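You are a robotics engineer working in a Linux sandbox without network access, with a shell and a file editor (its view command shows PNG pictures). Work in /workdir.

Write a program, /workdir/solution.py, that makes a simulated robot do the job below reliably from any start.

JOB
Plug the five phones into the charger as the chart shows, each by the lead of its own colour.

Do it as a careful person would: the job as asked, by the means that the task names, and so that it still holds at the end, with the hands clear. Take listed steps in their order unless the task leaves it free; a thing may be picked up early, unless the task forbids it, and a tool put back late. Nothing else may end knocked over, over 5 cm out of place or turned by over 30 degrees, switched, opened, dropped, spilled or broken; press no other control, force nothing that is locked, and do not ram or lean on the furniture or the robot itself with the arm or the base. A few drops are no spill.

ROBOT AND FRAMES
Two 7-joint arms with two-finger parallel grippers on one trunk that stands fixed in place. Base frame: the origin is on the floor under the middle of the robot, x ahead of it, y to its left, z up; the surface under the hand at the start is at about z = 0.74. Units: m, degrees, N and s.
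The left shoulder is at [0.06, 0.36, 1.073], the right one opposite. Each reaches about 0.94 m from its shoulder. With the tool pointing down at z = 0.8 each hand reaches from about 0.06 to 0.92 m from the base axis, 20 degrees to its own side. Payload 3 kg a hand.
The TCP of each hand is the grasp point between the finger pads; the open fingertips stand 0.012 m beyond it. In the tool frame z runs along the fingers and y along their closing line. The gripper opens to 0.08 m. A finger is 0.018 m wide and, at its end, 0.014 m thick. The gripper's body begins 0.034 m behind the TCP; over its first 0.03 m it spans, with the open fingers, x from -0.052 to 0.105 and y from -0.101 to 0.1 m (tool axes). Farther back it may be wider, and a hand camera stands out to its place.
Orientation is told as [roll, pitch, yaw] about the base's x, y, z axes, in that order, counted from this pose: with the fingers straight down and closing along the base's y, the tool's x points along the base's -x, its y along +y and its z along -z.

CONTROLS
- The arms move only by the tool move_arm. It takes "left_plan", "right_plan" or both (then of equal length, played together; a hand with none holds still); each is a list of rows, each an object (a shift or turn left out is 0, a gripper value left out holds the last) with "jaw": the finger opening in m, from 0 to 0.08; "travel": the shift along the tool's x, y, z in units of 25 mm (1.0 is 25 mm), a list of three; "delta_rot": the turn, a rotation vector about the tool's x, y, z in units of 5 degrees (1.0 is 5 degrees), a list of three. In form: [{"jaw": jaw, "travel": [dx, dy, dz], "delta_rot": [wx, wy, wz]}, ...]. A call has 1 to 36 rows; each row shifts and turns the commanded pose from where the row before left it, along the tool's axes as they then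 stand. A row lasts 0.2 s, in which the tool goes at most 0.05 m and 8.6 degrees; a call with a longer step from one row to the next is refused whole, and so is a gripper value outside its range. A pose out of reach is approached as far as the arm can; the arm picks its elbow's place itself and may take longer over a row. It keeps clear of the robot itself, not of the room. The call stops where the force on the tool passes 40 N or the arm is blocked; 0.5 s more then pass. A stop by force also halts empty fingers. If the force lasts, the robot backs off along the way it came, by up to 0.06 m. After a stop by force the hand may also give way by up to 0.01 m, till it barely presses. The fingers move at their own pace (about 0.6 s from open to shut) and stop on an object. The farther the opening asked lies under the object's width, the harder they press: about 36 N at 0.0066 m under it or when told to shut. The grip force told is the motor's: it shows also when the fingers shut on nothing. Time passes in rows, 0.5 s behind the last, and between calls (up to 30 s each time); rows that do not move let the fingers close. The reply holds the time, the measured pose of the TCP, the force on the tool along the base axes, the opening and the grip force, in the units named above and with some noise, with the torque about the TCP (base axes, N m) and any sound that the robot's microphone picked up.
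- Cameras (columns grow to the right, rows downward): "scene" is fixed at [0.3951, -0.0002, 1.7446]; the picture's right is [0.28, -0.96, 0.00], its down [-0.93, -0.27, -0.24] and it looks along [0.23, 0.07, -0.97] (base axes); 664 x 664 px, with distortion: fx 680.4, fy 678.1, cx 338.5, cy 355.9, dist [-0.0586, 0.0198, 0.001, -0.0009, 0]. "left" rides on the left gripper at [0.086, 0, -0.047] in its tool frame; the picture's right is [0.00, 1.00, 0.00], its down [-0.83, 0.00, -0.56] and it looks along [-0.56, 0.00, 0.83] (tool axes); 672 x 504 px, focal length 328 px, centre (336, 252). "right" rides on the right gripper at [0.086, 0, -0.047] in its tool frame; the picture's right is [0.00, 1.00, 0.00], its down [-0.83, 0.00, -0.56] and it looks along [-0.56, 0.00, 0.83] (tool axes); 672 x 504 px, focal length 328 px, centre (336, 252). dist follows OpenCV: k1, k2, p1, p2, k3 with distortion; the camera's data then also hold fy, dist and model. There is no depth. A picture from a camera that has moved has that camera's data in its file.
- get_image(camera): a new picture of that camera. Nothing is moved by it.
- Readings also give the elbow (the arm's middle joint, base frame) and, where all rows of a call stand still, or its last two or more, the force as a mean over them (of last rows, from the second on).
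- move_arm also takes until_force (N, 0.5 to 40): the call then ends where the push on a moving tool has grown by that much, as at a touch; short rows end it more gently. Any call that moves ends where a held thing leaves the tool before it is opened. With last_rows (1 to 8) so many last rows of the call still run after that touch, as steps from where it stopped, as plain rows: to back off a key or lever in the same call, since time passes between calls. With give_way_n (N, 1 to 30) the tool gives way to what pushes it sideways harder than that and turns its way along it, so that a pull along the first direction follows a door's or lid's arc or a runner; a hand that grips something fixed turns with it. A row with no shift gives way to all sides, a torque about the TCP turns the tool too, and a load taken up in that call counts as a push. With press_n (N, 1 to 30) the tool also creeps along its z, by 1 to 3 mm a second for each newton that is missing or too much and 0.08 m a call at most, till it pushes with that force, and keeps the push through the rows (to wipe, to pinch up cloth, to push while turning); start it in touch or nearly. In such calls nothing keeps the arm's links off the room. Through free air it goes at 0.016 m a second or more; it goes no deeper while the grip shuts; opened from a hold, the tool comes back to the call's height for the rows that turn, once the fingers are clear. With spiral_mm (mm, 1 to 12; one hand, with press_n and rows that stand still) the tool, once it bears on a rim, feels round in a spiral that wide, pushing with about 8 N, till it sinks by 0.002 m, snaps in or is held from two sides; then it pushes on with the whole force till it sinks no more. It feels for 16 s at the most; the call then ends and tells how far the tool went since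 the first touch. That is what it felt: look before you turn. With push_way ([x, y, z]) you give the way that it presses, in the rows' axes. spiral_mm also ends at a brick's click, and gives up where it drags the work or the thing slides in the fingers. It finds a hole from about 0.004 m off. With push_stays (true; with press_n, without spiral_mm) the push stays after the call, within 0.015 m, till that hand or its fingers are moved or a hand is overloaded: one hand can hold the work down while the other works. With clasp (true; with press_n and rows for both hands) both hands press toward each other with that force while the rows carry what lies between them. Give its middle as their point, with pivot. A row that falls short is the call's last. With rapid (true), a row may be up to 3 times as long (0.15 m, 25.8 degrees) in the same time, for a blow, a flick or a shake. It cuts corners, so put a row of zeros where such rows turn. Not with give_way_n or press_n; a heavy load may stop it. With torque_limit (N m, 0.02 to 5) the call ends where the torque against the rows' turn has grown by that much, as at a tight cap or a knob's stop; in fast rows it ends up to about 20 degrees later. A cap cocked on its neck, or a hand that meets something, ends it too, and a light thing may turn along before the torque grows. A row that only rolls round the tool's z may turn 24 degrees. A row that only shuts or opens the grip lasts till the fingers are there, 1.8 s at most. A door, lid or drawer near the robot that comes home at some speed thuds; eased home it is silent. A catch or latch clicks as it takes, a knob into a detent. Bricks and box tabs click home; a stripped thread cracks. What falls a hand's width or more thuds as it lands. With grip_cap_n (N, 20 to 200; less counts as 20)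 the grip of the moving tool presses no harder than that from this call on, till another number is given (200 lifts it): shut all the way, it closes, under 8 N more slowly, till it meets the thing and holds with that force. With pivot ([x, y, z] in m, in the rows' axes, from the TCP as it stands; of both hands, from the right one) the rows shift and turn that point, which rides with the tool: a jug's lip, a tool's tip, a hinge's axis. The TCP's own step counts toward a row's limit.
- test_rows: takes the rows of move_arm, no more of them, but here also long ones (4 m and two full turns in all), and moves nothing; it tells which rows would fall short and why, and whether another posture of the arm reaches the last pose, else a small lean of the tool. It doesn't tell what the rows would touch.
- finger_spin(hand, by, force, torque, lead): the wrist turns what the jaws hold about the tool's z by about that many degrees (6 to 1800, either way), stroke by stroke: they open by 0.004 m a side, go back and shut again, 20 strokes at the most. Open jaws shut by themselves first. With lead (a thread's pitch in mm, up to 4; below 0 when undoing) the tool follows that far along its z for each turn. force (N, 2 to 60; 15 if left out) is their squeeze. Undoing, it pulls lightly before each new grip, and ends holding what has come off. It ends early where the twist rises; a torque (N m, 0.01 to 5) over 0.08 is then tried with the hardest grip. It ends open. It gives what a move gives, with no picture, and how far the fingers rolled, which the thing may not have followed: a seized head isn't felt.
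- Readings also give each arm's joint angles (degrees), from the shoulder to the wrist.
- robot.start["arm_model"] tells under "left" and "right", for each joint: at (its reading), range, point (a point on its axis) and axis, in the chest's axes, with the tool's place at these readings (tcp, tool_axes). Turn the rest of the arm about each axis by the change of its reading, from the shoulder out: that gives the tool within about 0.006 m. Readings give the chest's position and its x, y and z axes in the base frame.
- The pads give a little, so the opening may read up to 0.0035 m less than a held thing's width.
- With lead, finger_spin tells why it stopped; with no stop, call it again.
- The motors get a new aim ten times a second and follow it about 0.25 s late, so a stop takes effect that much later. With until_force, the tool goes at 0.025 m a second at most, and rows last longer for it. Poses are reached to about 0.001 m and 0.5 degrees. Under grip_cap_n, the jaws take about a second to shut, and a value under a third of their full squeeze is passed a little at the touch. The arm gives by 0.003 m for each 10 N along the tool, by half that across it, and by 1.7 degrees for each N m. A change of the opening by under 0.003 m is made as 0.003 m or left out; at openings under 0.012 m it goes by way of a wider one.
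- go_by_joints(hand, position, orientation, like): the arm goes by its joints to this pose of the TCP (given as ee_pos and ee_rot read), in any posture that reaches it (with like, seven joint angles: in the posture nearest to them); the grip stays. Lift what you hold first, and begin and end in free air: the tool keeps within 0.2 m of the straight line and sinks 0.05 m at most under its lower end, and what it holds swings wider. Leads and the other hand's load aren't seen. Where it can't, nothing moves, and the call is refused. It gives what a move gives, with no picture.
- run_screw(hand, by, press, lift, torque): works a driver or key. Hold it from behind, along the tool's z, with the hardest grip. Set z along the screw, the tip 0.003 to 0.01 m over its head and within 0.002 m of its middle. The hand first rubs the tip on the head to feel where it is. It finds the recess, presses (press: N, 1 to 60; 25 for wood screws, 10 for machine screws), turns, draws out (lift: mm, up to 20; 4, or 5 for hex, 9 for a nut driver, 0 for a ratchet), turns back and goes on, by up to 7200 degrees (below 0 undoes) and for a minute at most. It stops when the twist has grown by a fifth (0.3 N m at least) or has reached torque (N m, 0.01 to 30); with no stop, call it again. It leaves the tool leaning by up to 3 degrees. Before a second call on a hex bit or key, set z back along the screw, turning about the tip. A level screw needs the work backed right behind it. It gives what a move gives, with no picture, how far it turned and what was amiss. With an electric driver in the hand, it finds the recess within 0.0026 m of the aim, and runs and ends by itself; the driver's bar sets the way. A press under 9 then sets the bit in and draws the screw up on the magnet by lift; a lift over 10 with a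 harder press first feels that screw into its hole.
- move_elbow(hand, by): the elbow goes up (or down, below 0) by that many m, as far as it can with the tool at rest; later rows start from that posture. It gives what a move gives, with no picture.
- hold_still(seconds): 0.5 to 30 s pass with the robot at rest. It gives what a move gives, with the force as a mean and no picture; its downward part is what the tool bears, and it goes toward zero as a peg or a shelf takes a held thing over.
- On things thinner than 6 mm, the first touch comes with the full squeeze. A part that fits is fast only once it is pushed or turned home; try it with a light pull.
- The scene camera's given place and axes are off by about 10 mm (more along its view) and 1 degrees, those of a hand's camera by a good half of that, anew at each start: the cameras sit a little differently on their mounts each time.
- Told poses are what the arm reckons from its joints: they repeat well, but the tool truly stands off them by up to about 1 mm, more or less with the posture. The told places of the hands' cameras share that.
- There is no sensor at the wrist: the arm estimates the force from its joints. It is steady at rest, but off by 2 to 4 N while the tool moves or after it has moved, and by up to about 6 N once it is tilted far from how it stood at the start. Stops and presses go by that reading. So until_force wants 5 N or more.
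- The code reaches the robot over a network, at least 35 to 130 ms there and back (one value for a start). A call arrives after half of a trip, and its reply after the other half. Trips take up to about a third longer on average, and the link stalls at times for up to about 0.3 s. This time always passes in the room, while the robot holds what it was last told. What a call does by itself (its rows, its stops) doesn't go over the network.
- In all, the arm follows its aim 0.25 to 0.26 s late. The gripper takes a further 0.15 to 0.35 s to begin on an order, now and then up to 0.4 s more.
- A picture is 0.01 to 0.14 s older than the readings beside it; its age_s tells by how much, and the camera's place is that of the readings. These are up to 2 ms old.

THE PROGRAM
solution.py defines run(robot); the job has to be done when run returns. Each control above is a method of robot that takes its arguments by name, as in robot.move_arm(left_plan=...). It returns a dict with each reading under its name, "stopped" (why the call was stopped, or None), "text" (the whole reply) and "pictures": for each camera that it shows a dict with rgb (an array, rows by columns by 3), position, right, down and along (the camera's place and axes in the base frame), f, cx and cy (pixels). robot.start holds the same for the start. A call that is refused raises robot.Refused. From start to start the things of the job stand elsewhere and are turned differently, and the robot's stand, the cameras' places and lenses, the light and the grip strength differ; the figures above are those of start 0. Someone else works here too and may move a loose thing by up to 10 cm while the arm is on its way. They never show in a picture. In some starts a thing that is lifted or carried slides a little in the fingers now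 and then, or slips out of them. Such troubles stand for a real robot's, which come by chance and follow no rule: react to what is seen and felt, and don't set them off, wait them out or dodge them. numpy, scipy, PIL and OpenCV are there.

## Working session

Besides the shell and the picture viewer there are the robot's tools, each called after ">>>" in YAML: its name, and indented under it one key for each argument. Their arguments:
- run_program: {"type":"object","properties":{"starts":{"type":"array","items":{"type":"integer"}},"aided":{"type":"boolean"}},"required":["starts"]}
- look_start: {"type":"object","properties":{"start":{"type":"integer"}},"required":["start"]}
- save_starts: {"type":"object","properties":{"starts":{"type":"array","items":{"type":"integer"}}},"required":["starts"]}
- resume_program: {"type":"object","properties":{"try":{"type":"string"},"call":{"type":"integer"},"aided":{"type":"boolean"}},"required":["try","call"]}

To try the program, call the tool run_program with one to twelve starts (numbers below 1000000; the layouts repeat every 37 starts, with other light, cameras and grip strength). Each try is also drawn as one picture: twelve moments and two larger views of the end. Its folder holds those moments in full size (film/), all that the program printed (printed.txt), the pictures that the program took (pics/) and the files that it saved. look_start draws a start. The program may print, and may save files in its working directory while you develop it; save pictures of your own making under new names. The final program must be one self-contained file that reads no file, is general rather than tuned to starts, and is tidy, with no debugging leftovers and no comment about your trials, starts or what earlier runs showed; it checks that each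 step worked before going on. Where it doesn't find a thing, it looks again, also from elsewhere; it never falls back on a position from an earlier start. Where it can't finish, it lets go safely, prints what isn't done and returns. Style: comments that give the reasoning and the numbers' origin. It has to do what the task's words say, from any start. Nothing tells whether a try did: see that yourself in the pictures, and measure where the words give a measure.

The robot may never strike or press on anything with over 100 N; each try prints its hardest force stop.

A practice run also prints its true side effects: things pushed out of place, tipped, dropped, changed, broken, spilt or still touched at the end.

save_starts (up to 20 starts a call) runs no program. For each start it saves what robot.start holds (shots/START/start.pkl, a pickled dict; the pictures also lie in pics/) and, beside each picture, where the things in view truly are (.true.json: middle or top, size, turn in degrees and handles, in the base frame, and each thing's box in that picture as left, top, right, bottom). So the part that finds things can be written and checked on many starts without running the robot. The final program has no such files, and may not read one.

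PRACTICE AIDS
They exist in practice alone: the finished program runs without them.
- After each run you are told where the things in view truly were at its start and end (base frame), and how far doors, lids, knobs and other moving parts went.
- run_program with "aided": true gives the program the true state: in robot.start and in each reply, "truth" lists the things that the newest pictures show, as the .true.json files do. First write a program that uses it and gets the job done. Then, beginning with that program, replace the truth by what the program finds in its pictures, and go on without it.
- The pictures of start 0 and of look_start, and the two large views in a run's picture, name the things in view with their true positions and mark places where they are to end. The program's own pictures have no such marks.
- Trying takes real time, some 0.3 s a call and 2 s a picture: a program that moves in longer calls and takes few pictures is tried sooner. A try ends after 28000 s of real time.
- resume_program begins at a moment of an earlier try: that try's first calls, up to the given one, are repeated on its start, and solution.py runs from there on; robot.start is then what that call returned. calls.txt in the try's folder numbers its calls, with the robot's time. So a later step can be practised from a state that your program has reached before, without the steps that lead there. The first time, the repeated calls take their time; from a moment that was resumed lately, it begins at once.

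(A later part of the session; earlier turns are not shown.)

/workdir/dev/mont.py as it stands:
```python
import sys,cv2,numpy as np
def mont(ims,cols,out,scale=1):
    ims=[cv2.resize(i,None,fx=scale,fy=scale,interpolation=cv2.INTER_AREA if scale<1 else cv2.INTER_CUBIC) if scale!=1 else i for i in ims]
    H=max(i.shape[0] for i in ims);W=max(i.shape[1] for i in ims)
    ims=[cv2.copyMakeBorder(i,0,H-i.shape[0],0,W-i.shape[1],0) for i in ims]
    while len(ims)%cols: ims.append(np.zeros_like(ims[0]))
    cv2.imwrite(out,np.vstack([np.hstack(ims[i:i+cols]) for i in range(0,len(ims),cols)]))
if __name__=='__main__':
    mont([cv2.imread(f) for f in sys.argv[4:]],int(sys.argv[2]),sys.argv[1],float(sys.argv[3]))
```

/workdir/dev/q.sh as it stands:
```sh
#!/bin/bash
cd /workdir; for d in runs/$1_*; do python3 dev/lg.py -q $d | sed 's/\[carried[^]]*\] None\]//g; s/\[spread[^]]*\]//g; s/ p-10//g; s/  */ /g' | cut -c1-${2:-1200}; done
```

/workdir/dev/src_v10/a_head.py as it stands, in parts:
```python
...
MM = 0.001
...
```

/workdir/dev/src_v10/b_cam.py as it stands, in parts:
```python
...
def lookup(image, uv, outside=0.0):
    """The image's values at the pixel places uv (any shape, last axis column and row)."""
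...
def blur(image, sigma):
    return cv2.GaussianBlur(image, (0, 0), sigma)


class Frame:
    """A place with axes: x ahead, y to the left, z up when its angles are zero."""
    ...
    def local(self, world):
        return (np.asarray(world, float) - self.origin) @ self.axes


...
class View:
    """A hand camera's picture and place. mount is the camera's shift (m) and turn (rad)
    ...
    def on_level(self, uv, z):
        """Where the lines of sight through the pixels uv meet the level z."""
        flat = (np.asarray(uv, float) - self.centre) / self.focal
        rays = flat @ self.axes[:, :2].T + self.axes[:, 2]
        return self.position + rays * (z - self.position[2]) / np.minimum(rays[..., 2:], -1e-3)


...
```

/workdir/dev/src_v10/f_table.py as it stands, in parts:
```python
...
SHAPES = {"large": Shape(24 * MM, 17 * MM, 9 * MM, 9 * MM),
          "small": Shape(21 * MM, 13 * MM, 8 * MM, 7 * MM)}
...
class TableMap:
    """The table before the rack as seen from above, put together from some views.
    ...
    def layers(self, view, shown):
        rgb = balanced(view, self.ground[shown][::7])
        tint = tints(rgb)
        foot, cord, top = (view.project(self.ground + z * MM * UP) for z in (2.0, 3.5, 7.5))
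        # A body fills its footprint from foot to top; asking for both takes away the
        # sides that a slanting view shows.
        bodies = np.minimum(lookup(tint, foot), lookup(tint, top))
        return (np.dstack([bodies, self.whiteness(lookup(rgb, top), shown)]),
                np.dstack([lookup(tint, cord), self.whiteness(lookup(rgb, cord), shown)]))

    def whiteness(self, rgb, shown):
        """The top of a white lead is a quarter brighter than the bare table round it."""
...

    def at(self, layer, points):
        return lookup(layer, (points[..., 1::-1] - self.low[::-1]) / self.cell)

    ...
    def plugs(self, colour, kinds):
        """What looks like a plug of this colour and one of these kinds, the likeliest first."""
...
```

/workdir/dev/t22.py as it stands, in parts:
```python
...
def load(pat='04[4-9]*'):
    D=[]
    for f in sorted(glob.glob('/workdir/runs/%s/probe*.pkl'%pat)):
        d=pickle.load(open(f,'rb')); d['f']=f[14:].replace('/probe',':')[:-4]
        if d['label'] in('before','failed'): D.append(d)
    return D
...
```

```bash
cd /workdir; dev/q.sh 066 1500 | grep -E "start(257|260|255|261)"; tail -12 runs/066_start260/log.txt; cd runs/066_start260; ls pics | grep png | tail -7; python3 ../../dev/mont.py /workdir/v/a.png 2 1.0 map00.png map12.png map13.png map14.png
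```

```text
066_start255: rS | yS | wS | bS | #4 yL -164,122,-38 L WAIT MOVE high c0.1 ->-123,-29,-25 | gS | gL | #7 rL -113,250,-27 L D high OK10 | #8 yL -125,-23,-59 L D high OK12 | #9 bL -94,-71,40 R WAIT MOVE ->-118,-110,25 | #10 wL -167,-76,48 L D high no9 (6,0,1)no6 [VETO] ->-148,-74,25 | #11 bL -45,-76,24 R WAIT MOVE p-18 ->-118,-110,22 | #12 wL -135,-60,34 L D high [levelled [ 1.6 -0.3 0.01] 0.0158] no5 (6,0,1)no9 (0,0,2)no5 (0,0,-2)OK14 | #13 bL -52,-83,7 R D high OK12 | #14 9:-0 8:0 4:6 3:5 2:6 1:6 0:5 7:0 6:1 5:-1 | #15
066_start257: rS | bS | #2 wL -55,-218,-26 R WAIT MOVE ->-113,-179,-19 | wS | #4 rL -150,178,-29 L WAIT MOVE high c0.5 ->-208,260,-11 | yS | #6 yL -88,122,-29 L WAIT MOVE ->-168,180,-16 | gS | #8 wL -83,-168,-4 R WAIT MOVE ->-128,-189,-7 | bL | gL | #11 yL -154,164,-36 R D high OK9 | #12 wL -106,-170,11 R D high OK10 | #13 rL -177,155,-63 L cord MOVE high c0.2 ->-183,241,-25 [POP] [POP] [not plugged yellow large] [not plugged yellow small] | yS | #15 yL -89,97,-40 R D high gap17.5 | #16 yL -89,97,-39 R D high c1.1 gap17.5 | #17 yL -89,97,-39 L MOVE c0.2 gap17.9 | #18 yL -89,97,-38 L cord MOVE c1.2 gap17.9 | #19 yL -89,97,-38 L cord MOVEcord@-110,115 p0 c0.8 gap1.5 ->-140,109,-39 | #20 yL -116,92,-37 R D high OK11 | #21 rL -176,216,-70 L D high OK10 | #22 9:-0 8:-1 4:5 3:5 2:5 1:5 0:6 7:-0 6:0 5:0 | #23
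066_start260: rS | bS | #2 rL -61,244,-30 L WAIT MOVE ->-118,270,-25 | yS | #4 yL -78,112,-7 L WAIT MOVE ->-188,178,23 | #5 wS -119,-202,-27 R nears0.40 | #6 yL -156,134,-35 L WAIT MOVE ->-188,180,-25 | gS | gL | bL | #10 yL -179,163,-52 L D high OK10 | #11 rL -113,265,-26 L D high OK10 | #12 | #13 | #14
066_start261: rS | yS | gS | bS | #4 wL -64,-211,-4 R WAIT MOVE ->-103,-190,5 | wS | bL | #7 wL -88,-181,0 R D high OK8 | #8 gL -126,42,-34 R WAIT MOVE ->-118,100,-10 | #9 yL -177,51,-37 R D high OK9 | #10 gL -95,79,-15 R D high [VETO] ->-144,102,-17 | #11 gL -133,98,-17 R D high [levelled [ 1.47 0.49 -0.72] 0.0158] OK8 | #12 rL -123,259,-10 R D high OK10 | #13 9:0 8:-0 4:6 3:6 2:6 1:6 0:5 7:1 6:-1 5:0 | #14
  pushed 0 0 0 [10.12 -0.16 -0.84] True
== survey 11 [1, 2, 4, 5, 6, 7, 8] t 479
red large [-0.113  0.265] -26.25 left True 0.017 0.1
  spread 0.0216
  near large [-0.113  0.265] -26.25 0.97 pitch 15
  grasp True [-0.121  0.269] 0.0 -10 4.4 0.017 0.1
  down [ 0.202 -0.435  0.473] None
  gap 0.0159
  pushed 0 0 0 [ 9.72 -0.16 -0.24] True
== survey 12 [0, 1, 2, 4, 5, 6, 7, 8] t 532
== survey 13 [0, 1, 2, 4, 5, 6, 7, 8] t 538
== survey 14 [0, 1, 2, 4, 5, 6, 7, 8] t 542
323_left.png
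329_left.png
331_right.png
333_left.png
335_right.png
337_left.png
339_right.png
```

View /workdir/v/a.png

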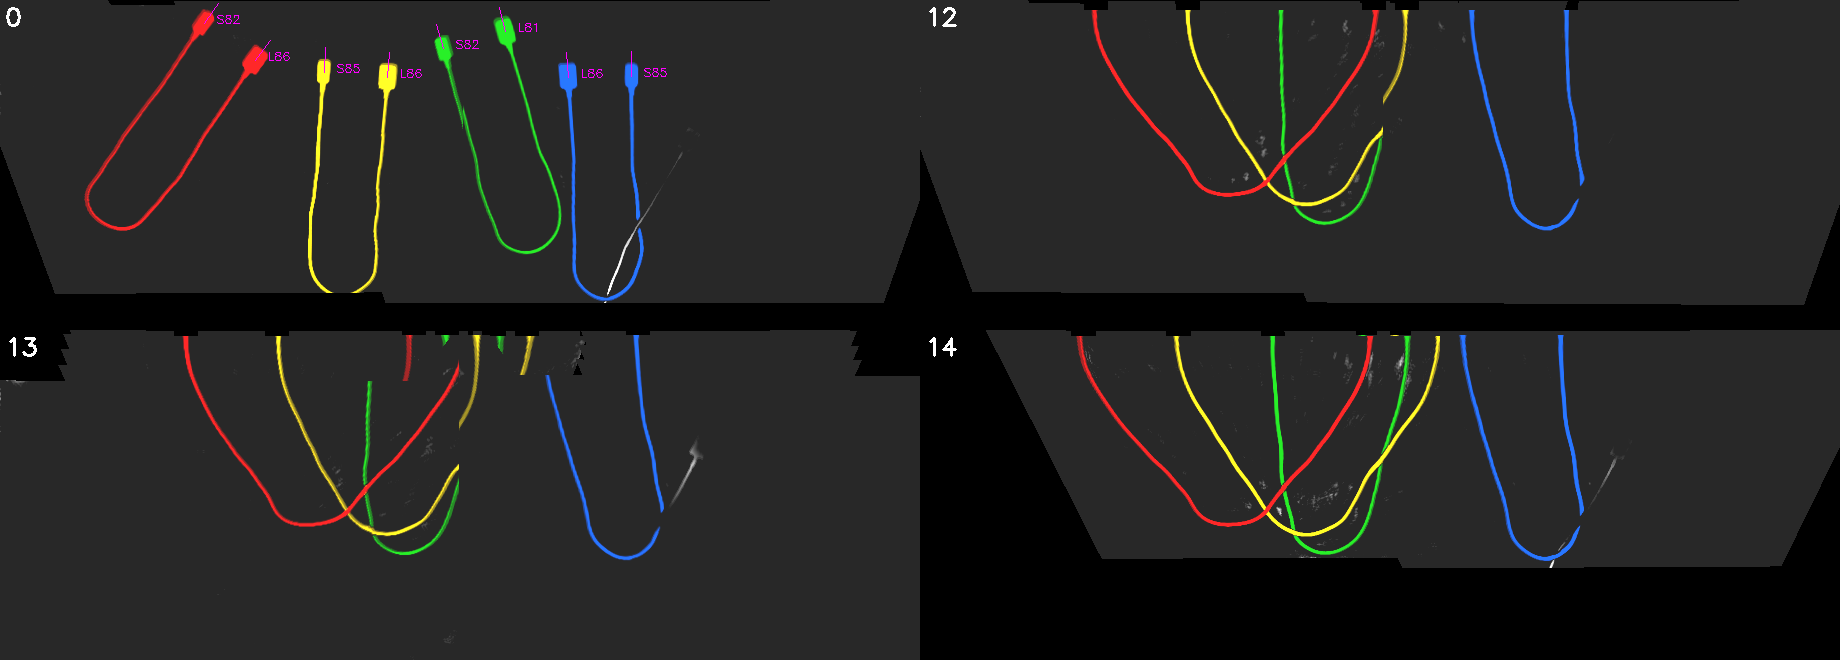

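```bash
cd /workdir/runs/066_start260/pics; ls | grep png | tr '\n' ' '; python3 ../../../dev/mont.py /workdir/v/a.png 2 1.0 331_right.png 335_right.png 339_right.png 329_left.png; python3 - <<'EOF'
import cv2,numpy as np
im=cv2.imread('331_right.png')[...,::-1]
print(np.percentile(im[:250].reshape(-1,3),[5,50,95,99],axis=0))
EOF
```

```text
000_left.png 000_right.png 000_scene.png 005_left.png 007_left.png 009_left.png 013_right.png 015_right.png 018_right.png 022_left.png 024_left.png 026_left.png 029_left.png 031_left.png 035_right.png 037_right.png 040_right.png 042_right.png 045_right.png 049_left.png 053_right.png 057_left.png 059_right.png 063_left.png 085_left.png 087_right.png 091_right.png 109_right.png 112_left.png 115_left.png 130_left.png 132_right.png 135_left.png 154_left.png 156_right.png 160_left.png 173_left.png 176_right.png 179_right.png 181_right.png 183_right.png 185_left.png 189_left.png 202_left.png 204_right.png 208_left.png 224_left.png 226_right.png 230_left.png 241_left.png 247_left.png 249_right.png 253_right.png 264_right.png 271_right.png 273_left.png 282_left.png 292_left.png 299_left.png 301_right.png 310_left.png 323_left.png 329_left.png 331_right.png 333_left.png 335_right.png 337_left.png 339_right.png [[154. 159. 152.]
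 [244. 252. 249.]
 [255. 255. 255.]
 [255. 255. 255.]]
```

View /workdir/v/a.png

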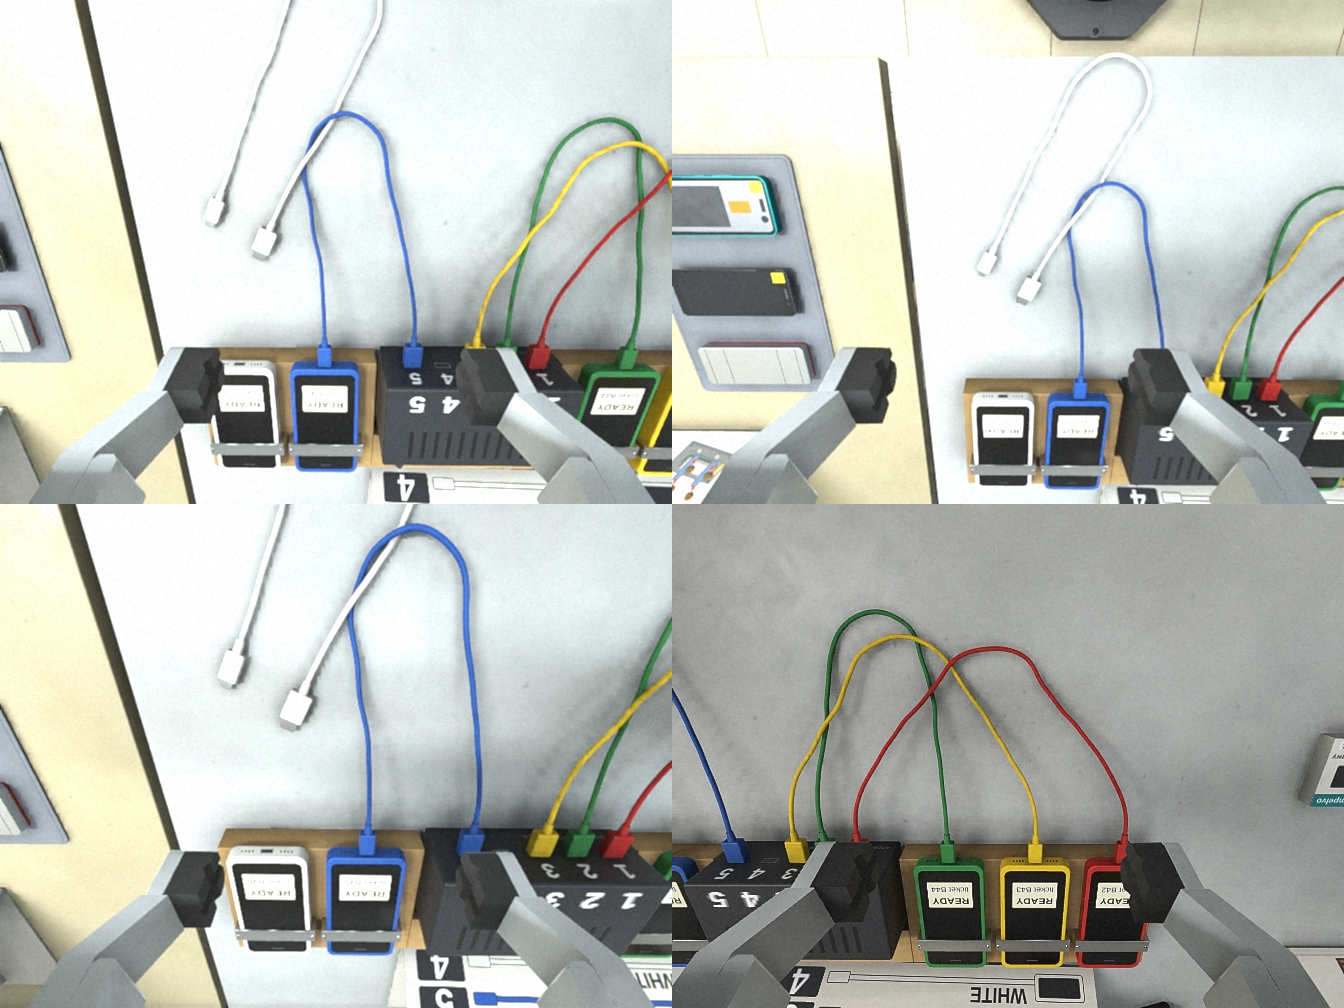

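```bash
cd /workdir; cat dev/src/c_pads.py | head -5; grep -n -A32 "^def balanced" dev/src/*.py | cut -d- -f3- | head -70; ls shots | wc -l; python3 - <<'EOF'
import glob,cv2,numpy as np
R={}
for f in glob.glob('runs/*/pics/000_[lr]*.png')+glob.glob('shots/*/pics/000_[lr]*.png'):
    s=int(f.split('/')[1].split('start')[-1]); h=f.split('_')[-1][0]
    if f.startswith('runs') and len(glob.glob(f.rsplit('/',1)[0]+'/*.png'))<30: continue
    if (s,h) in R: continue
    im=cv2.imread(f).astype(float); mn,mx=im.min(2),im.max(2); g=(mn>0.8*mx)&(mn>60); g[340:]=0
    R[s,h]=np.percentile(mn[g],75)
v=np.array(list(R.values())); print(len(v),np.percentile(v,[0,5,25,50,75,90,95,99,100]))
print(sorted([(int(x),k) for k,x in R.items()])[-24:])
EOF
```

```text
# ---------------------------------------------------------------- finger pads

# The dark side of a pad that faces the camera, in tool axes: it lies half a finger's
# width from the TCP, is PAD_THICK across, and runs from PAD_END back to PAD_ROOT.
dev/src/e_chart.py:9:def balanced(view, neutral):
    """The picture, scaled so that the median colour at the points neutral is (1, 1, 1)."""
    rgb = blur(view.rgb.astype(np.float32), 0.6) + 1
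    shown = neutral[view.sees(neutral)]
    samples = lookup(rgb, view.project(shown)) if len(shown) else rgb.reshape(-1, 3)
    return rgb / np.median(samples, axis=0)


def tints(rgb):
    """How surely (0 to 1) each pixel is red, yellow, green or blue, along the last axis."""
    hue, saturation, _ = cv2.split(cv2.cvtColor(rgb, cv2.COLOR_RGB2HSV))
    return np.dstack([np.clip((saturation - least) / 0.12 + 0.5, 0, 1) * (abs(wrap(hue - own)) < 26)
                      for own, least in HUES.values()])


def name_colours(shares):
    """Give five things the five colours, from each one's share of the four tints.

    White is the one with no tint. None if any of them is in doubt."""
    shares = np.column_stack([shares, 0.25 - np.max(shares, axis=1)])
    things, colours = linear_sum_assignment(-shares)
    if shares[things, colours].min() < 0.12:
        return None
    return [COLOURS[c] for c in colours]


def table_before(y):
    return grid(np.arange(-0.25, -0.01, 0.005), y + np.arange(-0.25, 0.25, 0.005), [0.0]).reshape(-1, 3)


def read_phones(views):
    """The colours of the phones from left to right, from the rims beside their screens."""
    shares = []
37
258 [ 94.   129.   144.   156.5  171.   189.   193.15 205.43 247.  ]
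[(190, (33, 'r')), (190, (63, 'l')), (190, (130, 'r')), (190, (260, 'l')), (191, (60, 'l')), (191, (227, 'r')), (191, (248, 'l')), (192, (130, 'l')), (193, (20, 'l')), (193, (42, 'l')), (193, (57, 'r')), (194, (23, 'r')), (195, (24, 'r')), (197, (226, 'r')), (197, (253, 'r')), (198, (248, 'r')), (201, (56, 'l')), (201, (84, 'r')), (203, (20, 'r')), (204, (63, 'r')), (205, (97, 'r')), (206, (56, 'r')), (210, (41, 'r')), (247, (260, 'r'))]
```

>>> save_starts:
  starts: [1000,1001,1002,1003,1004,1005,1006,1007,1008,1009,1010,1011,1012,1013,1014,1015,1016,1017,1018,1019]

```text
shots/1000: start.pkl, pics/000_scene.true.json, pics/000_right.true.json, pics/000_left.true.json
shots/1001: start.pkl, pics/000_scene.true.json, pics/000_right.true.json, pics/000_left.true.json
shots/1002: start.pkl, pics/000_scene.true.json, pics/000_right.true.json, pics/000_left.true.json
shots/1003: start.pkl, pics/000_scene.true.json, pics/000_right.true.json, pics/000_left.true.json
shots/1004: start.pkl, pics/000_scene.true.json, pics/000_right.true.json, pics/000_left.true.json
shots/1005: start.pkl, pics/000_scene.true.json, pics/000_right.true.json, pics/000_left.true.json
shots/1006: start.pkl, pics/000_scene.true.json, pics/000_right.true.json, pics/000_left.true.json
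shots/1007: start.pkl, pics/000_scene.true.json, pics/000_right.true.json, pics/000_left.true.json
shots/1008: start.pkl, pics/000_scene.true.json, pics/000_right.true.json, pics/000_left.true.json
shots/1009: start.pkl, pics/000_scene.true.json, pics/000_right.true.json, pics/000_left.true.json
shots/1010: start.pkl, pics/000_scene.true.json, pics/000_right.true.json, pics/000_left.true.json
shots/1011: start.pkl, pics/000_scene.true.json, pics/000_right.true.json, pics/000_left.true.json
shots/1012: start.pkl, pics/000_scene.true.json, pics/000_right.true.json, pics/000_left.true.json
shots/1013: start.pkl, pics/000_scene.true.json, pics/000_right.true.json, pics/000_left.true.json
shots/1014: start.pkl, pics/000_scene.true.json, pics/000_right.true.json, pics/000_left.true.json
shots/1015: start.pkl, pics/000_scene.true.json, pics/000_right.true.json, pics/000_left.true.json
shots/1016: start.pkl, pics/000_scene.true.json, pics/000_right.true.json, pics/000_left.true.json
shots/1017: start.pkl, pics/000_scene.true.json, pics/000_right.true.json, pics/000_left.true.json
shots/1018: start.pkl, pics/000_scene.true.json, pics/000_right.true.json, pics/000_left.true.json
shots/1019: start.pkl, pics/000_scene.true.json, pics/000_right.true.json, pics/000_left.true.json
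```

```bash
cd /workdir; python3 - <<'EOF'
import glob,cv2,numpy as np
for f in sorted(glob.glob('runs/066_start260/pics/*.png')):
    im=cv2.imread(f).astype(float); mn,mx=im.min(2),im.max(2); g=(mn>0.8*mx)&(mn>60); g[340:]=0
    print(f.split('/')[-1][:5],int(np.percentile(mn[g],75)),int(im.mean()),end=' | ')
EOF
```

```text
000_l 190 155 | 000_r 247 198 | 000_s 168 122 | 005_l 185 164 | 007_l 184 161 | 009_l 167 132 | 013_r 250 209 | 015_r 242 204 | 018_r 253 205 | 022_l 162 126 | 024_l 169 129 | 026_l 166 122 | 029_l 176 127 | 031_l 156 124 | 035_r 222 173 | 037_r 237 183 | 040_r 245 181 | 042_r 225 164 | 045_r 213 168 | 049_l 186 131 | 053_r 237 176 | 057_l 172 142 | 059_r 240 195 | 063_l 172 124 | 085_l 182 151 | 087_r 241 195 | 091_r 241 178 | 109_r 234 193 | 112_l 174 144 | 115_l 175 125 | 130_l 169 140 | 132_r 246 199 | 135_l 198 140 | 154_l 191 158 | 156_r 247 200 | 160_l 179 125 | 173_l 169 139 | 176_r 226 185 | 179_r 251 193 | 181_r 253 196 | 183_r 253 208 | 185_l 171 140 | 189_l 181 145 | 202_l 182 151 | 204_r 245 199 | 208_l 201 137 | 224_l 174 144 | 226_r 242 197 | 230_l 183 124 | 241_l 160 114 | 247_l 174 144 | 249_r 251 203 | 253_r 239 176 | 264_r 222 158 | 271_r 252 206 | 273_l 171 141 | 282_l 165 138 | 292_l 156 108 | 299_l 177 147 | 301_r 253 206 | 310_l 175 138 | 323_l 141 100 | 329_l 168 139 | 331_r 251 202 | 333_l 160 136 | 335_r 252 205 | 337_l 167 131 | 339_r 242 192 | 
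```

>>> save_starts:
  starts: [1020,1021,1022,1023,1024,1025,1026,1027,1028,1029,1030,1031,1032,1033,1034,1035,1036,1037,1038,1039]

```text
shots/1020: start.pkl, pics/000_scene.true.json, pics/000_right.true.json, pics/000_left.true.json
shots/1021: start.pkl, pics/000_scene.true.json, pics/000_right.true.json, pics/000_left.true.json
shots/1022: start.pkl, pics/000_scene.true.json, pics/000_right.true.json, pics/000_left.true.json
shots/1023: start.pkl, pics/000_scene.true.json, pics/000_right.true.json, pics/000_left.true.json
shots/1024: start.pkl, pics/000_scene.true.json, pics/000_right.true.json, pics/000_left.true.json
shots/1025: start.pkl, pics/000_scene.true.json, pics/000_right.true.json, pics/000_left.true.json
shots/1026: start.pkl, pics/000_scene.true.json, pics/000_right.true.json, pics/000_left.true.json
shots/1027: start.pkl, pics/000_scene.true.json, pics/000_right.true.json, pics/000_left.true.json
shots/1028: start.pkl, pics/000_scene.true.json, pics/000_right.true.json, pics/000_left.true.json
shots/1029: start.pkl, pics/000_scene.true.json, pics/000_right.true.json, pics/000_left.true.json
shots/1030: start.pkl, pics/000_scene.true.json, pics/000_right.true.json, pics/000_left.true.json
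shots/1031: start.pkl, pics/000_scene.true.json, pics/000_right.true.json, pics/000_left.true.json
shots/1032: start.pkl, pics/000_scene.true.json, pics/000_right.true.json, pics/000_left.true.json
shots/1033: start.pkl, pics/000_scene.true.json, pics/000_right.true.json, pics/000_left.true.json
shots/1034: start.pkl, pics/000_scene.true.json, pics/000_right.true.json, pics/000_left.true.json
shots/1035: start.pkl, pics/000_scene.true.json, pics/000_right.true.json, pics/000_left.true.json
shots/1036: start.pkl, pics/000_scene.true.json, pics/000_right.true.json, pics/000_left.true.json
shots/1037: start.pkl, pics/000_scene.true.json, pics/000_right.true.json, pics/000_left.true.json
shots/1038: start.pkl, pics/000_scene.true.json, pics/000_right.true.json, pics/000_left.true.json
shots/1039: start.pkl, pics/000_scene.true.json, pics/000_right.true.json, pics/000_left.true.json
```

>>> save_starts:
  starts: [1040,1041,1042,1043,1044,1045,1046,1047,1048,1049,1050,1051,1052,1053,1054,1055,1056,1057,1058,1059]

```text
shots/1040: start.pkl, pics/000_scene.true.json, pics/000_right.true.json, pics/000_left.true.json
shots/1041: start.pkl, pics/000_scene.true.json, pics/000_right.true.json, pics/000_left.true.json
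shots/1042: start.pkl, pics/000_scene.true.json, pics/000_right.true.json, pics/000_left.true.json
shots/1043: start.pkl, pics/000_scene.true.json, pics/000_right.true.json, pics/000_left.true.json
shots/1044: start.pkl, pics/000_scene.true.json, pics/000_right.true.json, pics/000_left.true.json
shots/1045: start.pkl, pics/000_scene.true.json, pics/000_right.true.json, pics/000_left.true.json
shots/1046: start.pkl, pics/000_scene.true.json, pics/000_right.true.json, pics/000_left.true.json
shots/1047: start.pkl, pics/000_scene.true.json, pics/000_right.true.json, pics/000_left.true.json
shots/1048: start.pkl, pics/000_scene.true.json, pics/000_right.true.json, pics/000_left.true.json
shots/1049: start.pkl, pics/000_scene.true.json, pics/000_right.true.json, pics/000_left.true.json
shots/1050: start.pkl, pics/000_scene.true.json, pics/000_right.true.json, pics/000_left.true.json
shots/1051: start.pkl, pics/000_scene.true.json, pics/000_right.true.json, pics/000_left.true.json
shots/1052: start.pkl, pics/000_scene.true.json, pics/000_right.true.json, pics/000_left.true.json
shots/1053: start.pkl, pics/000_scene.true.json, pics/000_right.true.json, pics/000_left.true.json
shots/1054: start.pkl, pics/000_scene.true.json, pics/000_right.true.json, pics/000_left.true.json
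shots/1055: start.pkl, pics/000_scene.true.json, pics/000_right.true.json, pics/000_left.true.json
shots/1056: start.pkl, pics/000_scene.true.json, pics/000_right.true.json, pics/000_left.true.json
shots/1057: start.pkl, pics/000_scene.true.json, pics/000_right.true.json, pics/000_left.true.json
shots/1058: start.pkl, pics/000_scene.true.json, pics/000_right.true.json, pics/000_left.true.json
shots/1059: start.pkl, pics/000_scene.true.json, pics/000_right.true.json, pics/000_left.true.json
```

>>> save_starts:
  starts: [1060,1061,1062,1063,1064,1065,1066,1067,1068,1069,1070,1071,1072,1073,1074,1075,1076,1077,1078,1079]

```text
shots/1060: start.pkl, pics/000_scene.true.json, pics/000_right.true.json, pics/000_left.true.json
shots/1061: start.pkl, pics/000_scene.true.json, pics/000_right.true.json, pics/000_left.true.json
shots/1062: start.pkl, pics/000_scene.true.json, pics/000_right.true.json, pics/000_left.true.json
shots/1063: start.pkl, pics/000_scene.true.json, pics/000_right.true.json, pics/000_left.true.json
shots/1064: start.pkl, pics/000_scene.true.json, pics/000_right.true.json, pics/000_left.true.json
shots/1065: start.pkl, pics/000_scene.true.json, pics/000_right.true.json, pics/000_left.true.json
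shots/1066: start.pkl, pics/000_scene.true.json, pics/000_right.true.json, pics/000_left.true.json
shots/1067: start.pkl, pics/000_scene.true.json, pics/000_right.true.json, pics/000_left.true.json
shots/1068: start.pkl, pics/000_scene.true.json, pics/000_right.true.json, pics/000_left.true.json
shots/1069: start.pkl, pics/000_scene.true.json, pics/000_right.true.json, pics/000_left.true.json
shots/1070: start.pkl, pics/000_scene.true.json, pics/000_right.true.json, pics/000_left.true.json
shots/1071: start.pkl, pics/000_scene.true.json, pics/000_right.true.json, pics/000_left.true.json
shots/1072: start.pkl, pics/000_scene.true.json, pics/000_right.true.json, pics/000_left.true.json
shots/1073: start.pkl, pics/000_scene.true.json, pics/000_right.true.json, pics/000_left.true.json
shots/1074: start.pkl, pics/000_scene.true.json, pics/000_right.true.json, pics/000_left.true.json
shots/1075: start.pkl, pics/000_scene.true.json, pics/000_right.true.json, pics/000_left.true.json
shots/1076: start.pkl, pics/000_scene.true.json, pics/000_right.true.json, pics/000_left.true.json
shots/1077: start.pkl, pics/000_scene.true.json, pics/000_right.true.json, pics/000_left.true.json
shots/1078: start.pkl, pics/000_scene.true.json, pics/000_right.true.json, pics/000_left.true.json
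shots/1079: start.pkl, pics/000_scene.true.json, pics/000_right.true.json, pics/000_left.true.json
```

>>> save_starts:
  starts: [1080,1081,1082,1083,1084,1085,1086,1087,1088,1089,1090,1091,1092,1093,1094,1095,1096,1097,1098,1099]

```text
shots/1080: start.pkl, pics/000_scene.true.json, pics/000_right.true.json, pics/000_left.true.json
shots/1081: start.pkl, pics/000_scene.true.json, pics/000_right.true.json, pics/000_left.true.json
shots/1082: start.pkl, pics/000_scene.true.json, pics/000_right.true.json, pics/000_left.true.json
shots/1083: start.pkl, pics/000_scene.true.json, pics/000_right.true.json, pics/000_left.true.json
shots/1084: start.pkl, pics/000_scene.true.json, pics/000_right.true.json, pics/000_left.true.json
shots/1085: start.pkl, pics/000_scene.true.json, pics/000_right.true.json, pics/000_left.true.json
shots/1086: start.pkl, pics/000_scene.true.json, pics/000_right.true.json, pics/000_left.true.json
shots/1087: start.pkl, pics/000_scene.true.json, pics/000_right.true.json, pics/000_left.true.json
shots/1088: start.pkl, pics/000_scene.true.json, pics/000_right.true.json, pics/000_left.true.json
shots/1089: start.pkl, pics/000_scene.true.json, pics/000_right.true.json, pics/000_left.true.json
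shots/1090: start.pkl, pics/000_scene.true.json, pics/000_right.true.json, pics/000_left.true.json
shots/1091: start.pkl, pics/000_scene.true.json, pics/000_right.true.json, pics/000_left.true.json
shots/1092: start.pkl, pics/000_scene.true.json, pics/000_right.true.json, pics/000_left.true.json
shots/1093: start.pkl, pics/000_scene.true.json, pics/000_right.true.json, pics/000_left.true.json
shots/1094: start.pkl, pics/000_scene.true.json, pics/000_right.true.json, pics/000_left.true.json
shots/1095: start.pkl, pics/000_scene.true.json, pics/000_right.true.json, pics/000_left.true.json
shots/1096: start.pkl, pics/000_scene.true.json, pics/000_right.true.json, pics/000_left.true.json
shots/1097: start.pkl, pics/000_scene.true.json, pics/000_right.true.json, pics/000_left.true.json
shots/1098: start.pkl, pics/000_scene.true.json, pics/000_right.true.json, pics/000_left.true.json
shots/1099: start.pkl, pics/000_scene.true.json, pics/000_right.true.json, pics/000_left.true.json
```

```bash
cd /workdir; cat > dev/t28.py <<'EOF'
import glob,cv2,numpy as np
R={}
for f in glob.glob('/workdir/shots/1???/pics/000_[lr]*.png'):
    s=int(f.split('/')[3]); h=f.split('_')[-1][0]
    im=cv2.imread(f).astype(np.float32); mn,mx=im.min(2),im.max(2); g=(mn>0.75*mx)&(mn>40); g[340:]=0
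    gr=im.mean(2); noise=1.48*np.median(abs(gr-cv2.blur(gr,(5,5)))[g])
    R[s,h]=(np.percentile(mn[g],75),noise,(np.median(im[g],axis=0)/np.median(im[g])).round(2))
v=np.array([x[0] for x in R.values()]); print(len(v),np.percentile(v,[0,5,25,50,75,90,95,99,100]))
S=sorted([(int(x[0]),k) for k,x in R.items()]); print(S[:6],S[-12:])
S=sorted([(round(float(x[1]/x[0]),3),k) for k,x in R.items()]); print(S[len(S)//2],S[-6:])
S=sorted([(round(float(np.ptp(x[2])),2),k) for k,x in R.items()]); print(S[len(S)//2],S[-6:])
EOF
python3 dev/t28.py
```

```text
200 [108.   126.   145.   158.5  173.   187.1  194.   202.12 216.  ]
[(108, (1086, 'r')), (109, (1064, 'r')), (115, (1031, 'l')), (115, (1068, 'l')), (116, (1016, 'l')), (117, (1094, 'l'))] [(192, (1047, 'r')), (194, (1066, 'r')), (194, (1080, 'r')), (198, (1000, 'r')), (198, (1047, 'l')), (198, (1075, 'r')), (199, (1022, 'r')), (199, (1072, 'r')), (199, (1095, 'l')), (202, (1093, 'r')), (214, (1055, 'r')), (216, (1037, 'r'))]
(0.009, (1034, 'r')) [(0.018, (1015, 'l')), (0.018, (1053, 'r')), (0.019, (1011, 'l')), (0.019, (1098, 'l')), (0.02, (1098, 'r')), (0.032, (1086, 'r'))]
(0.07, (1095, 'r')) [(0.2, (1045, 'l')), (0.2, (1070, 'r')), (0.22, (1097, 'r')), (0.24, (1037, 'l')), (0.25, (1086, 'r')), (0.26, (1068, 'l'))]
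```

```bash
cd /workdir/runs/066_start260/pics; python3 - <<'EOF'
import cv2,numpy as np
def st(f,y0,y1,x0,x1,s):
    im=cv2.imread(f+'_right.png')[y0:y1,x0:x1].astype(np.float32); m=cv2.GaussianBlur(im,(0,0),0.6).min(2)
    a=cv2.resize(im,None,fx=s,fy=s,interpolation=cv2.INTER_CUBIC).clip(0,255).astype(np.uint8)
    b=cv2.applyColorMap(cv2.resize(((m-175)/80*255),None,fx=s,fy=s,interpolation=cv2.INTER_CUBIC).clip(0,255).astype(np.uint8),cv2.COLORMAP_TURBO)
    return np.vstack([a,b])
cv2.imwrite('/workdir/v/a.png',np.hstack([st('331',90,290,170,370,2.25),st('179',120,420,190,490,1.5),st('181',100,400,190,490,1.5)]))
EOF
```

```text
(no output)
```

View /workdir/v/a.png

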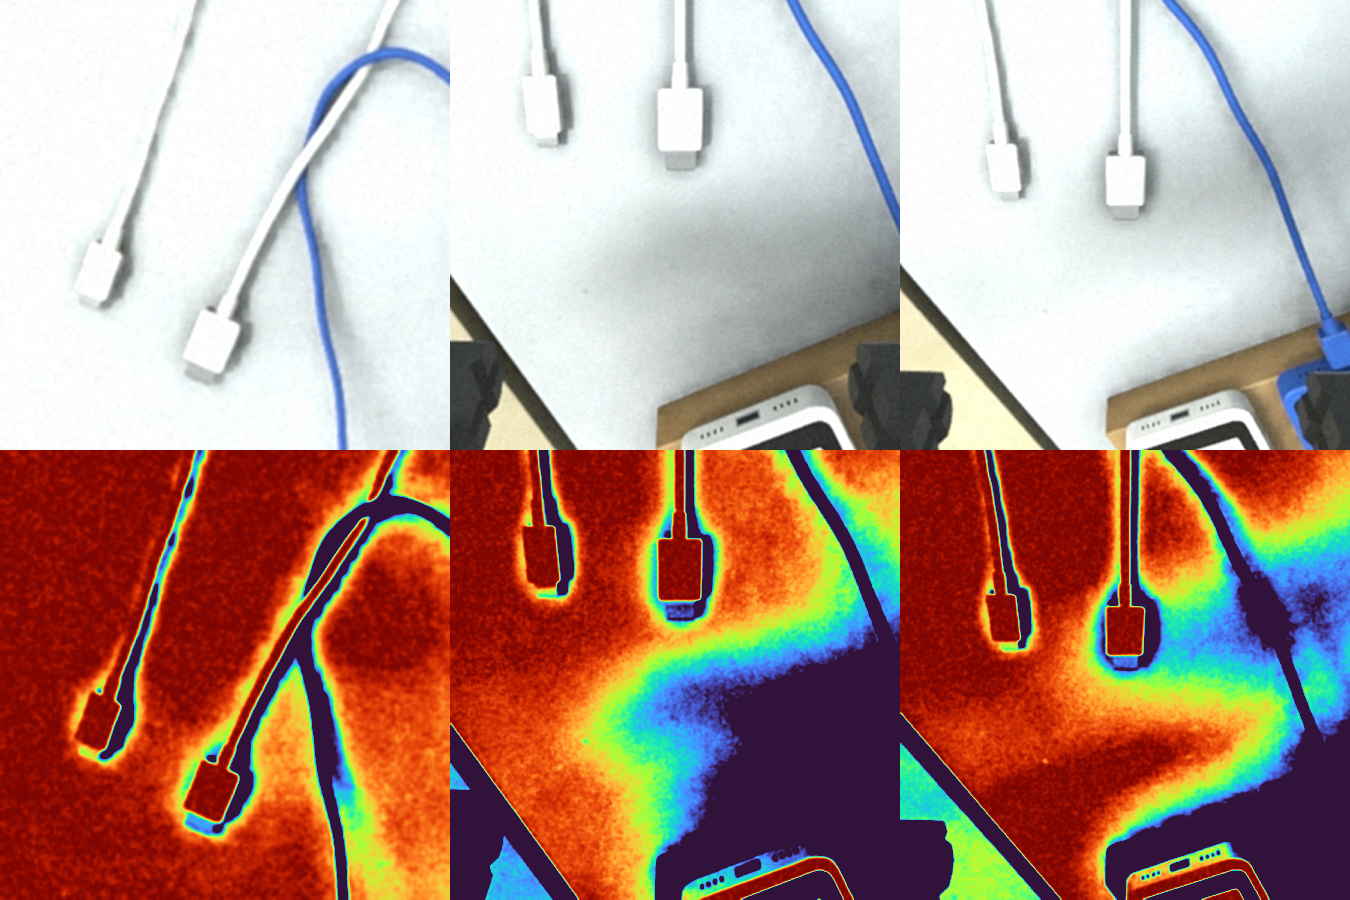

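```bash
cd /workdir/dev; sed -n '/^def behind_fingers/,/^def /p' src/c_pads.py; cat > t29.py <<'EOF'
from lib import *
import json,sys,pickle,glob,os,time
TOLD=np.array([[0,1,0],[-0.83,0,-0.56],[-0.56,0,0.83]]).T; TOLD/=np.linalg.norm(TOLD,axis=0)
def views(d,hand='right'):
    st=pickle.load(open(d+'/state.pkl','rb')); fr=Frame(*st['frames'][hand])
    for f in sorted(glob.glob(d+'/pics/*_%s.json'%hand)):
        if int(f.split('/')[-1][:3])<54: continue
        j=json.load(open(f)); pos=fr.local(j['position'])
        if pos[2]<0.14: continue
        pic=dict(j,rgb=cv2.imread(f[:-5]+'.png')[...,::-1],position=pos,**{k:np.array(j[k])@fr.axes for k in('right','down','along')})
        ax=np.column_stack([pic[k] for k in('right','down','along')])@TOLD.T
        pic.update(tool_axes=ax,tcp=pos-ax@[0.086,0,-0.047],gap=0.08)
        yield f[14:-11],View(pic,st['mounts'][hand])
def gained(v,level):
    im=v.rgb.astype(np.float32); mn,mx=im.min(2),im.max(2); g=(mn>0.75*mx)&(mn>40); g[340:]=0
    w=View(dict(v.picture,rgb=(im*level/np.percentile(mn[g],75)).clip(0,255).astype(np.uint8)),np.zeros(6)); w.position,w.axes=v.position,v.axes
    return w
def table(v):
    if v.position[2]>0.21: return TableMap([v],set(range(10)),(-0.33,-0.42),(-0.01,0.1),MM)
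    c=v.on_level([336,200],0.0)[:2]; return TableMap([v],set(range(10)),c-0.1,np.minimum(c+0.1,[-0.01,9]),MM/2)
def show(T): return np.clip(np.dstack([T.bodies['white']]*2+[T.cords['white']])*200+T.seen[...,None]*40+T.others['white'][...,None]*[0,90,0],0,255).astype(np.uint8)[::-1,::-1]
def found(T): return [p for p in T.plugs('white',list(SHAPES)) if p.score>0.45]
if __name__=='__main__':
    ims=[]
    for n,v in views('/workdir/runs/066_start260'):
        T=table(v); print(n,round(v.position[2],2),[(p.kind[0],(p.frame.origin[:2]/MM).round(1).tolist(),round(p.frame.yaw),round(float(p.score),2)) for p in found(T)])
        ims.append(cv2.resize(show(T),(440,300)))
    ims=ims[:1]+ims[4:8]+ims[-4:]
    cv2.imwrite('/workdir/v/a.png',np.vstack([np.hstack(ims[i:i+3]) for i in (0,3,6)]))
EOF
python3 - <<'EOF'
p='src/f_table.py'; s=open(p).read()
s=s.replace('''        return (np.dstack([bodies, self.whiteness(lookup(rgb, top), shown)]),
                np.dstack([lookup(tint, cord), self.whiteness(lookup(rgb, cord), shown)]))
''','''        white = [np.maximum(self.whiteness(lookup(rgb, uv), shown), self.burnt_out(lookup(view.rgb, uv)))
                 for uv in (top, cord)]
        return np.dstack([bodies, white[0]]), np.dstack([lookup(tint, cord), white[1]])
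''')
s=s.replace('''    def at(self, layer, points):''','''    def burnt_out(self, rgb):
        """In an overexposed picture the table is as bright as a white lead. That is then told
        by the shade round it, which leaves no room for a disc 5 mm wider than a plug."""
        pale = rgb.min(axis=2).astype(np.float32)
        disc = cv2.getStructuringElement(cv2.MORPH_ELLIPSE, (round(22 * MM / self.cell) + 1,) * 2)
        around = cv2.morphologyEx(blur(pale, 0.7 * MM / self.cell), cv2.MORPH_OPEN, disc)
        return np.clip((pale - 240) / 8, 0, 1) * np.clip((pale - around - 6) / 6, 0, 1)

    def at(self, layer, points):''')
open(p,'w').write(s)
EOF
python3 t29.py
```

```text
066_start260/pics/059 0.3 [('s', [-148.0, -245.4], -26, 0.84), ('l', [-142.0, -189.0], -30, 0.84), ('s', [-245.9, -336.4], 43, 0.48), ('s', [-266.7, -341.3], 89, 0.48)]
066_start260/pics/087 0.3 [('l', [-142.2, -188.9], -30, 0.85), ('s', [-148.2, -245.5], -26, 0.85), ('s', [-266.5, -336.8], -179, 0.52), ('s', [-249.1, -338.8], 47, 0.5)]
066_start260/pics/091 0.19 [('l', [-142.1, -189.0], -30, 0.76), ('s', [-165.5, -180.0], 150, 0.59)]
066_start260/pics/109 0.3 [('s', [-148.2, -245.2], -26, 0.83), ('l', [-119.5, -200.9], -26, 0.81), ('s', [-304.6, -272.5], 70, 0.54)]
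066_start260/pics/132 0.3 [('s', [-147.9, -245.5], -25, 0.86), ('l', [-119.2, -200.9], -26, 0.85)]
066_start260/pics/156 0.3 [('s', [-147.9, -245.7], -26, 0.88), ('l', [-119.0, -201.0], -26, 0.87)]
066_start260/pics/176 0.3 [('s', [-147.9, -245.8], -26, 0.78), ('s', [-118.5, -202.2], -27, 0.78), ('s', [-303.9, -280.9], -159, 0.57)]
066_start260/pics/179 0.2 [('l', [-119.1, -200.6], -26, 0.94), ('s', [-147.9, -245.2], -25, 0.87)]
066_start260/pics/181 0.21 [('s', [-148.0, -245.2], -27, 0.94), ('l', [-119.4, -200.6], -27, 0.84), ('s', [-153.3, -166.7], -19, 0.53)]
066_start260/pics/183 0.3 [('l', [-118.8, -200.8], -26, 0.9), ('s', [-147.6, -245.2], -26, 0.87), ('s', [-113.4, -46.6], 7, 0.5), ('s', [-133.0, -49.2], -161, 0.45)]
066_start260/pics/204 0.3 [('l', [-119.0, -201.0], -26, 0.87), ('s', [-147.7, -245.6], -26, 0.87)]
066_start260/pics/226 0.3 [('s', [-148.1, -245.3], -26, 0.87), ('l', [-119.2, -200.9], -26, 0.85), ('s', [-266.8, -336.4], -177, 0.47)]
066_start260/pics/249 0.3 [('l', [-118.7, -201.3], -27, 0.89), ('s', [-147.6, -246.0], -26, 0.88)]
066_start260/pics/253 0.19 [('s', [-158.0, -159.6], 144, 0.52)]
066_start260/pics/271 0.3 [('l', [-118.8, -201.3], -25, 0.9), ('s', [-147.6, -245.2], -26, 0.89)]
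066_start260/pics/301 0.3 [('l', [-119.2, -201.4], -26, 0.91), ('s', [-148.0, -245.3], -26, 0.85)]
066_start260/pics/331 0.3 [('s', [-147.7, -245.7], -26, 0.9), ('l', [-118.5, -201.5], -25, 0.88), ('s', [-307.2, -178.7], 63, 0.61)]
066_start260/pics/335 0.32 [('s', [-148.1, -245.6], -26, 0.95), ('l', [-118.8, -201.1], -27, 0.84)]
066_start260/pics/339 0.24 [('s', [-148.0, -245.0], -26, 0.92), ('l', [-118.7, -201.3], -26, 0.86), ('s', [-241.4, -217.7], 51, 0.57)]
```

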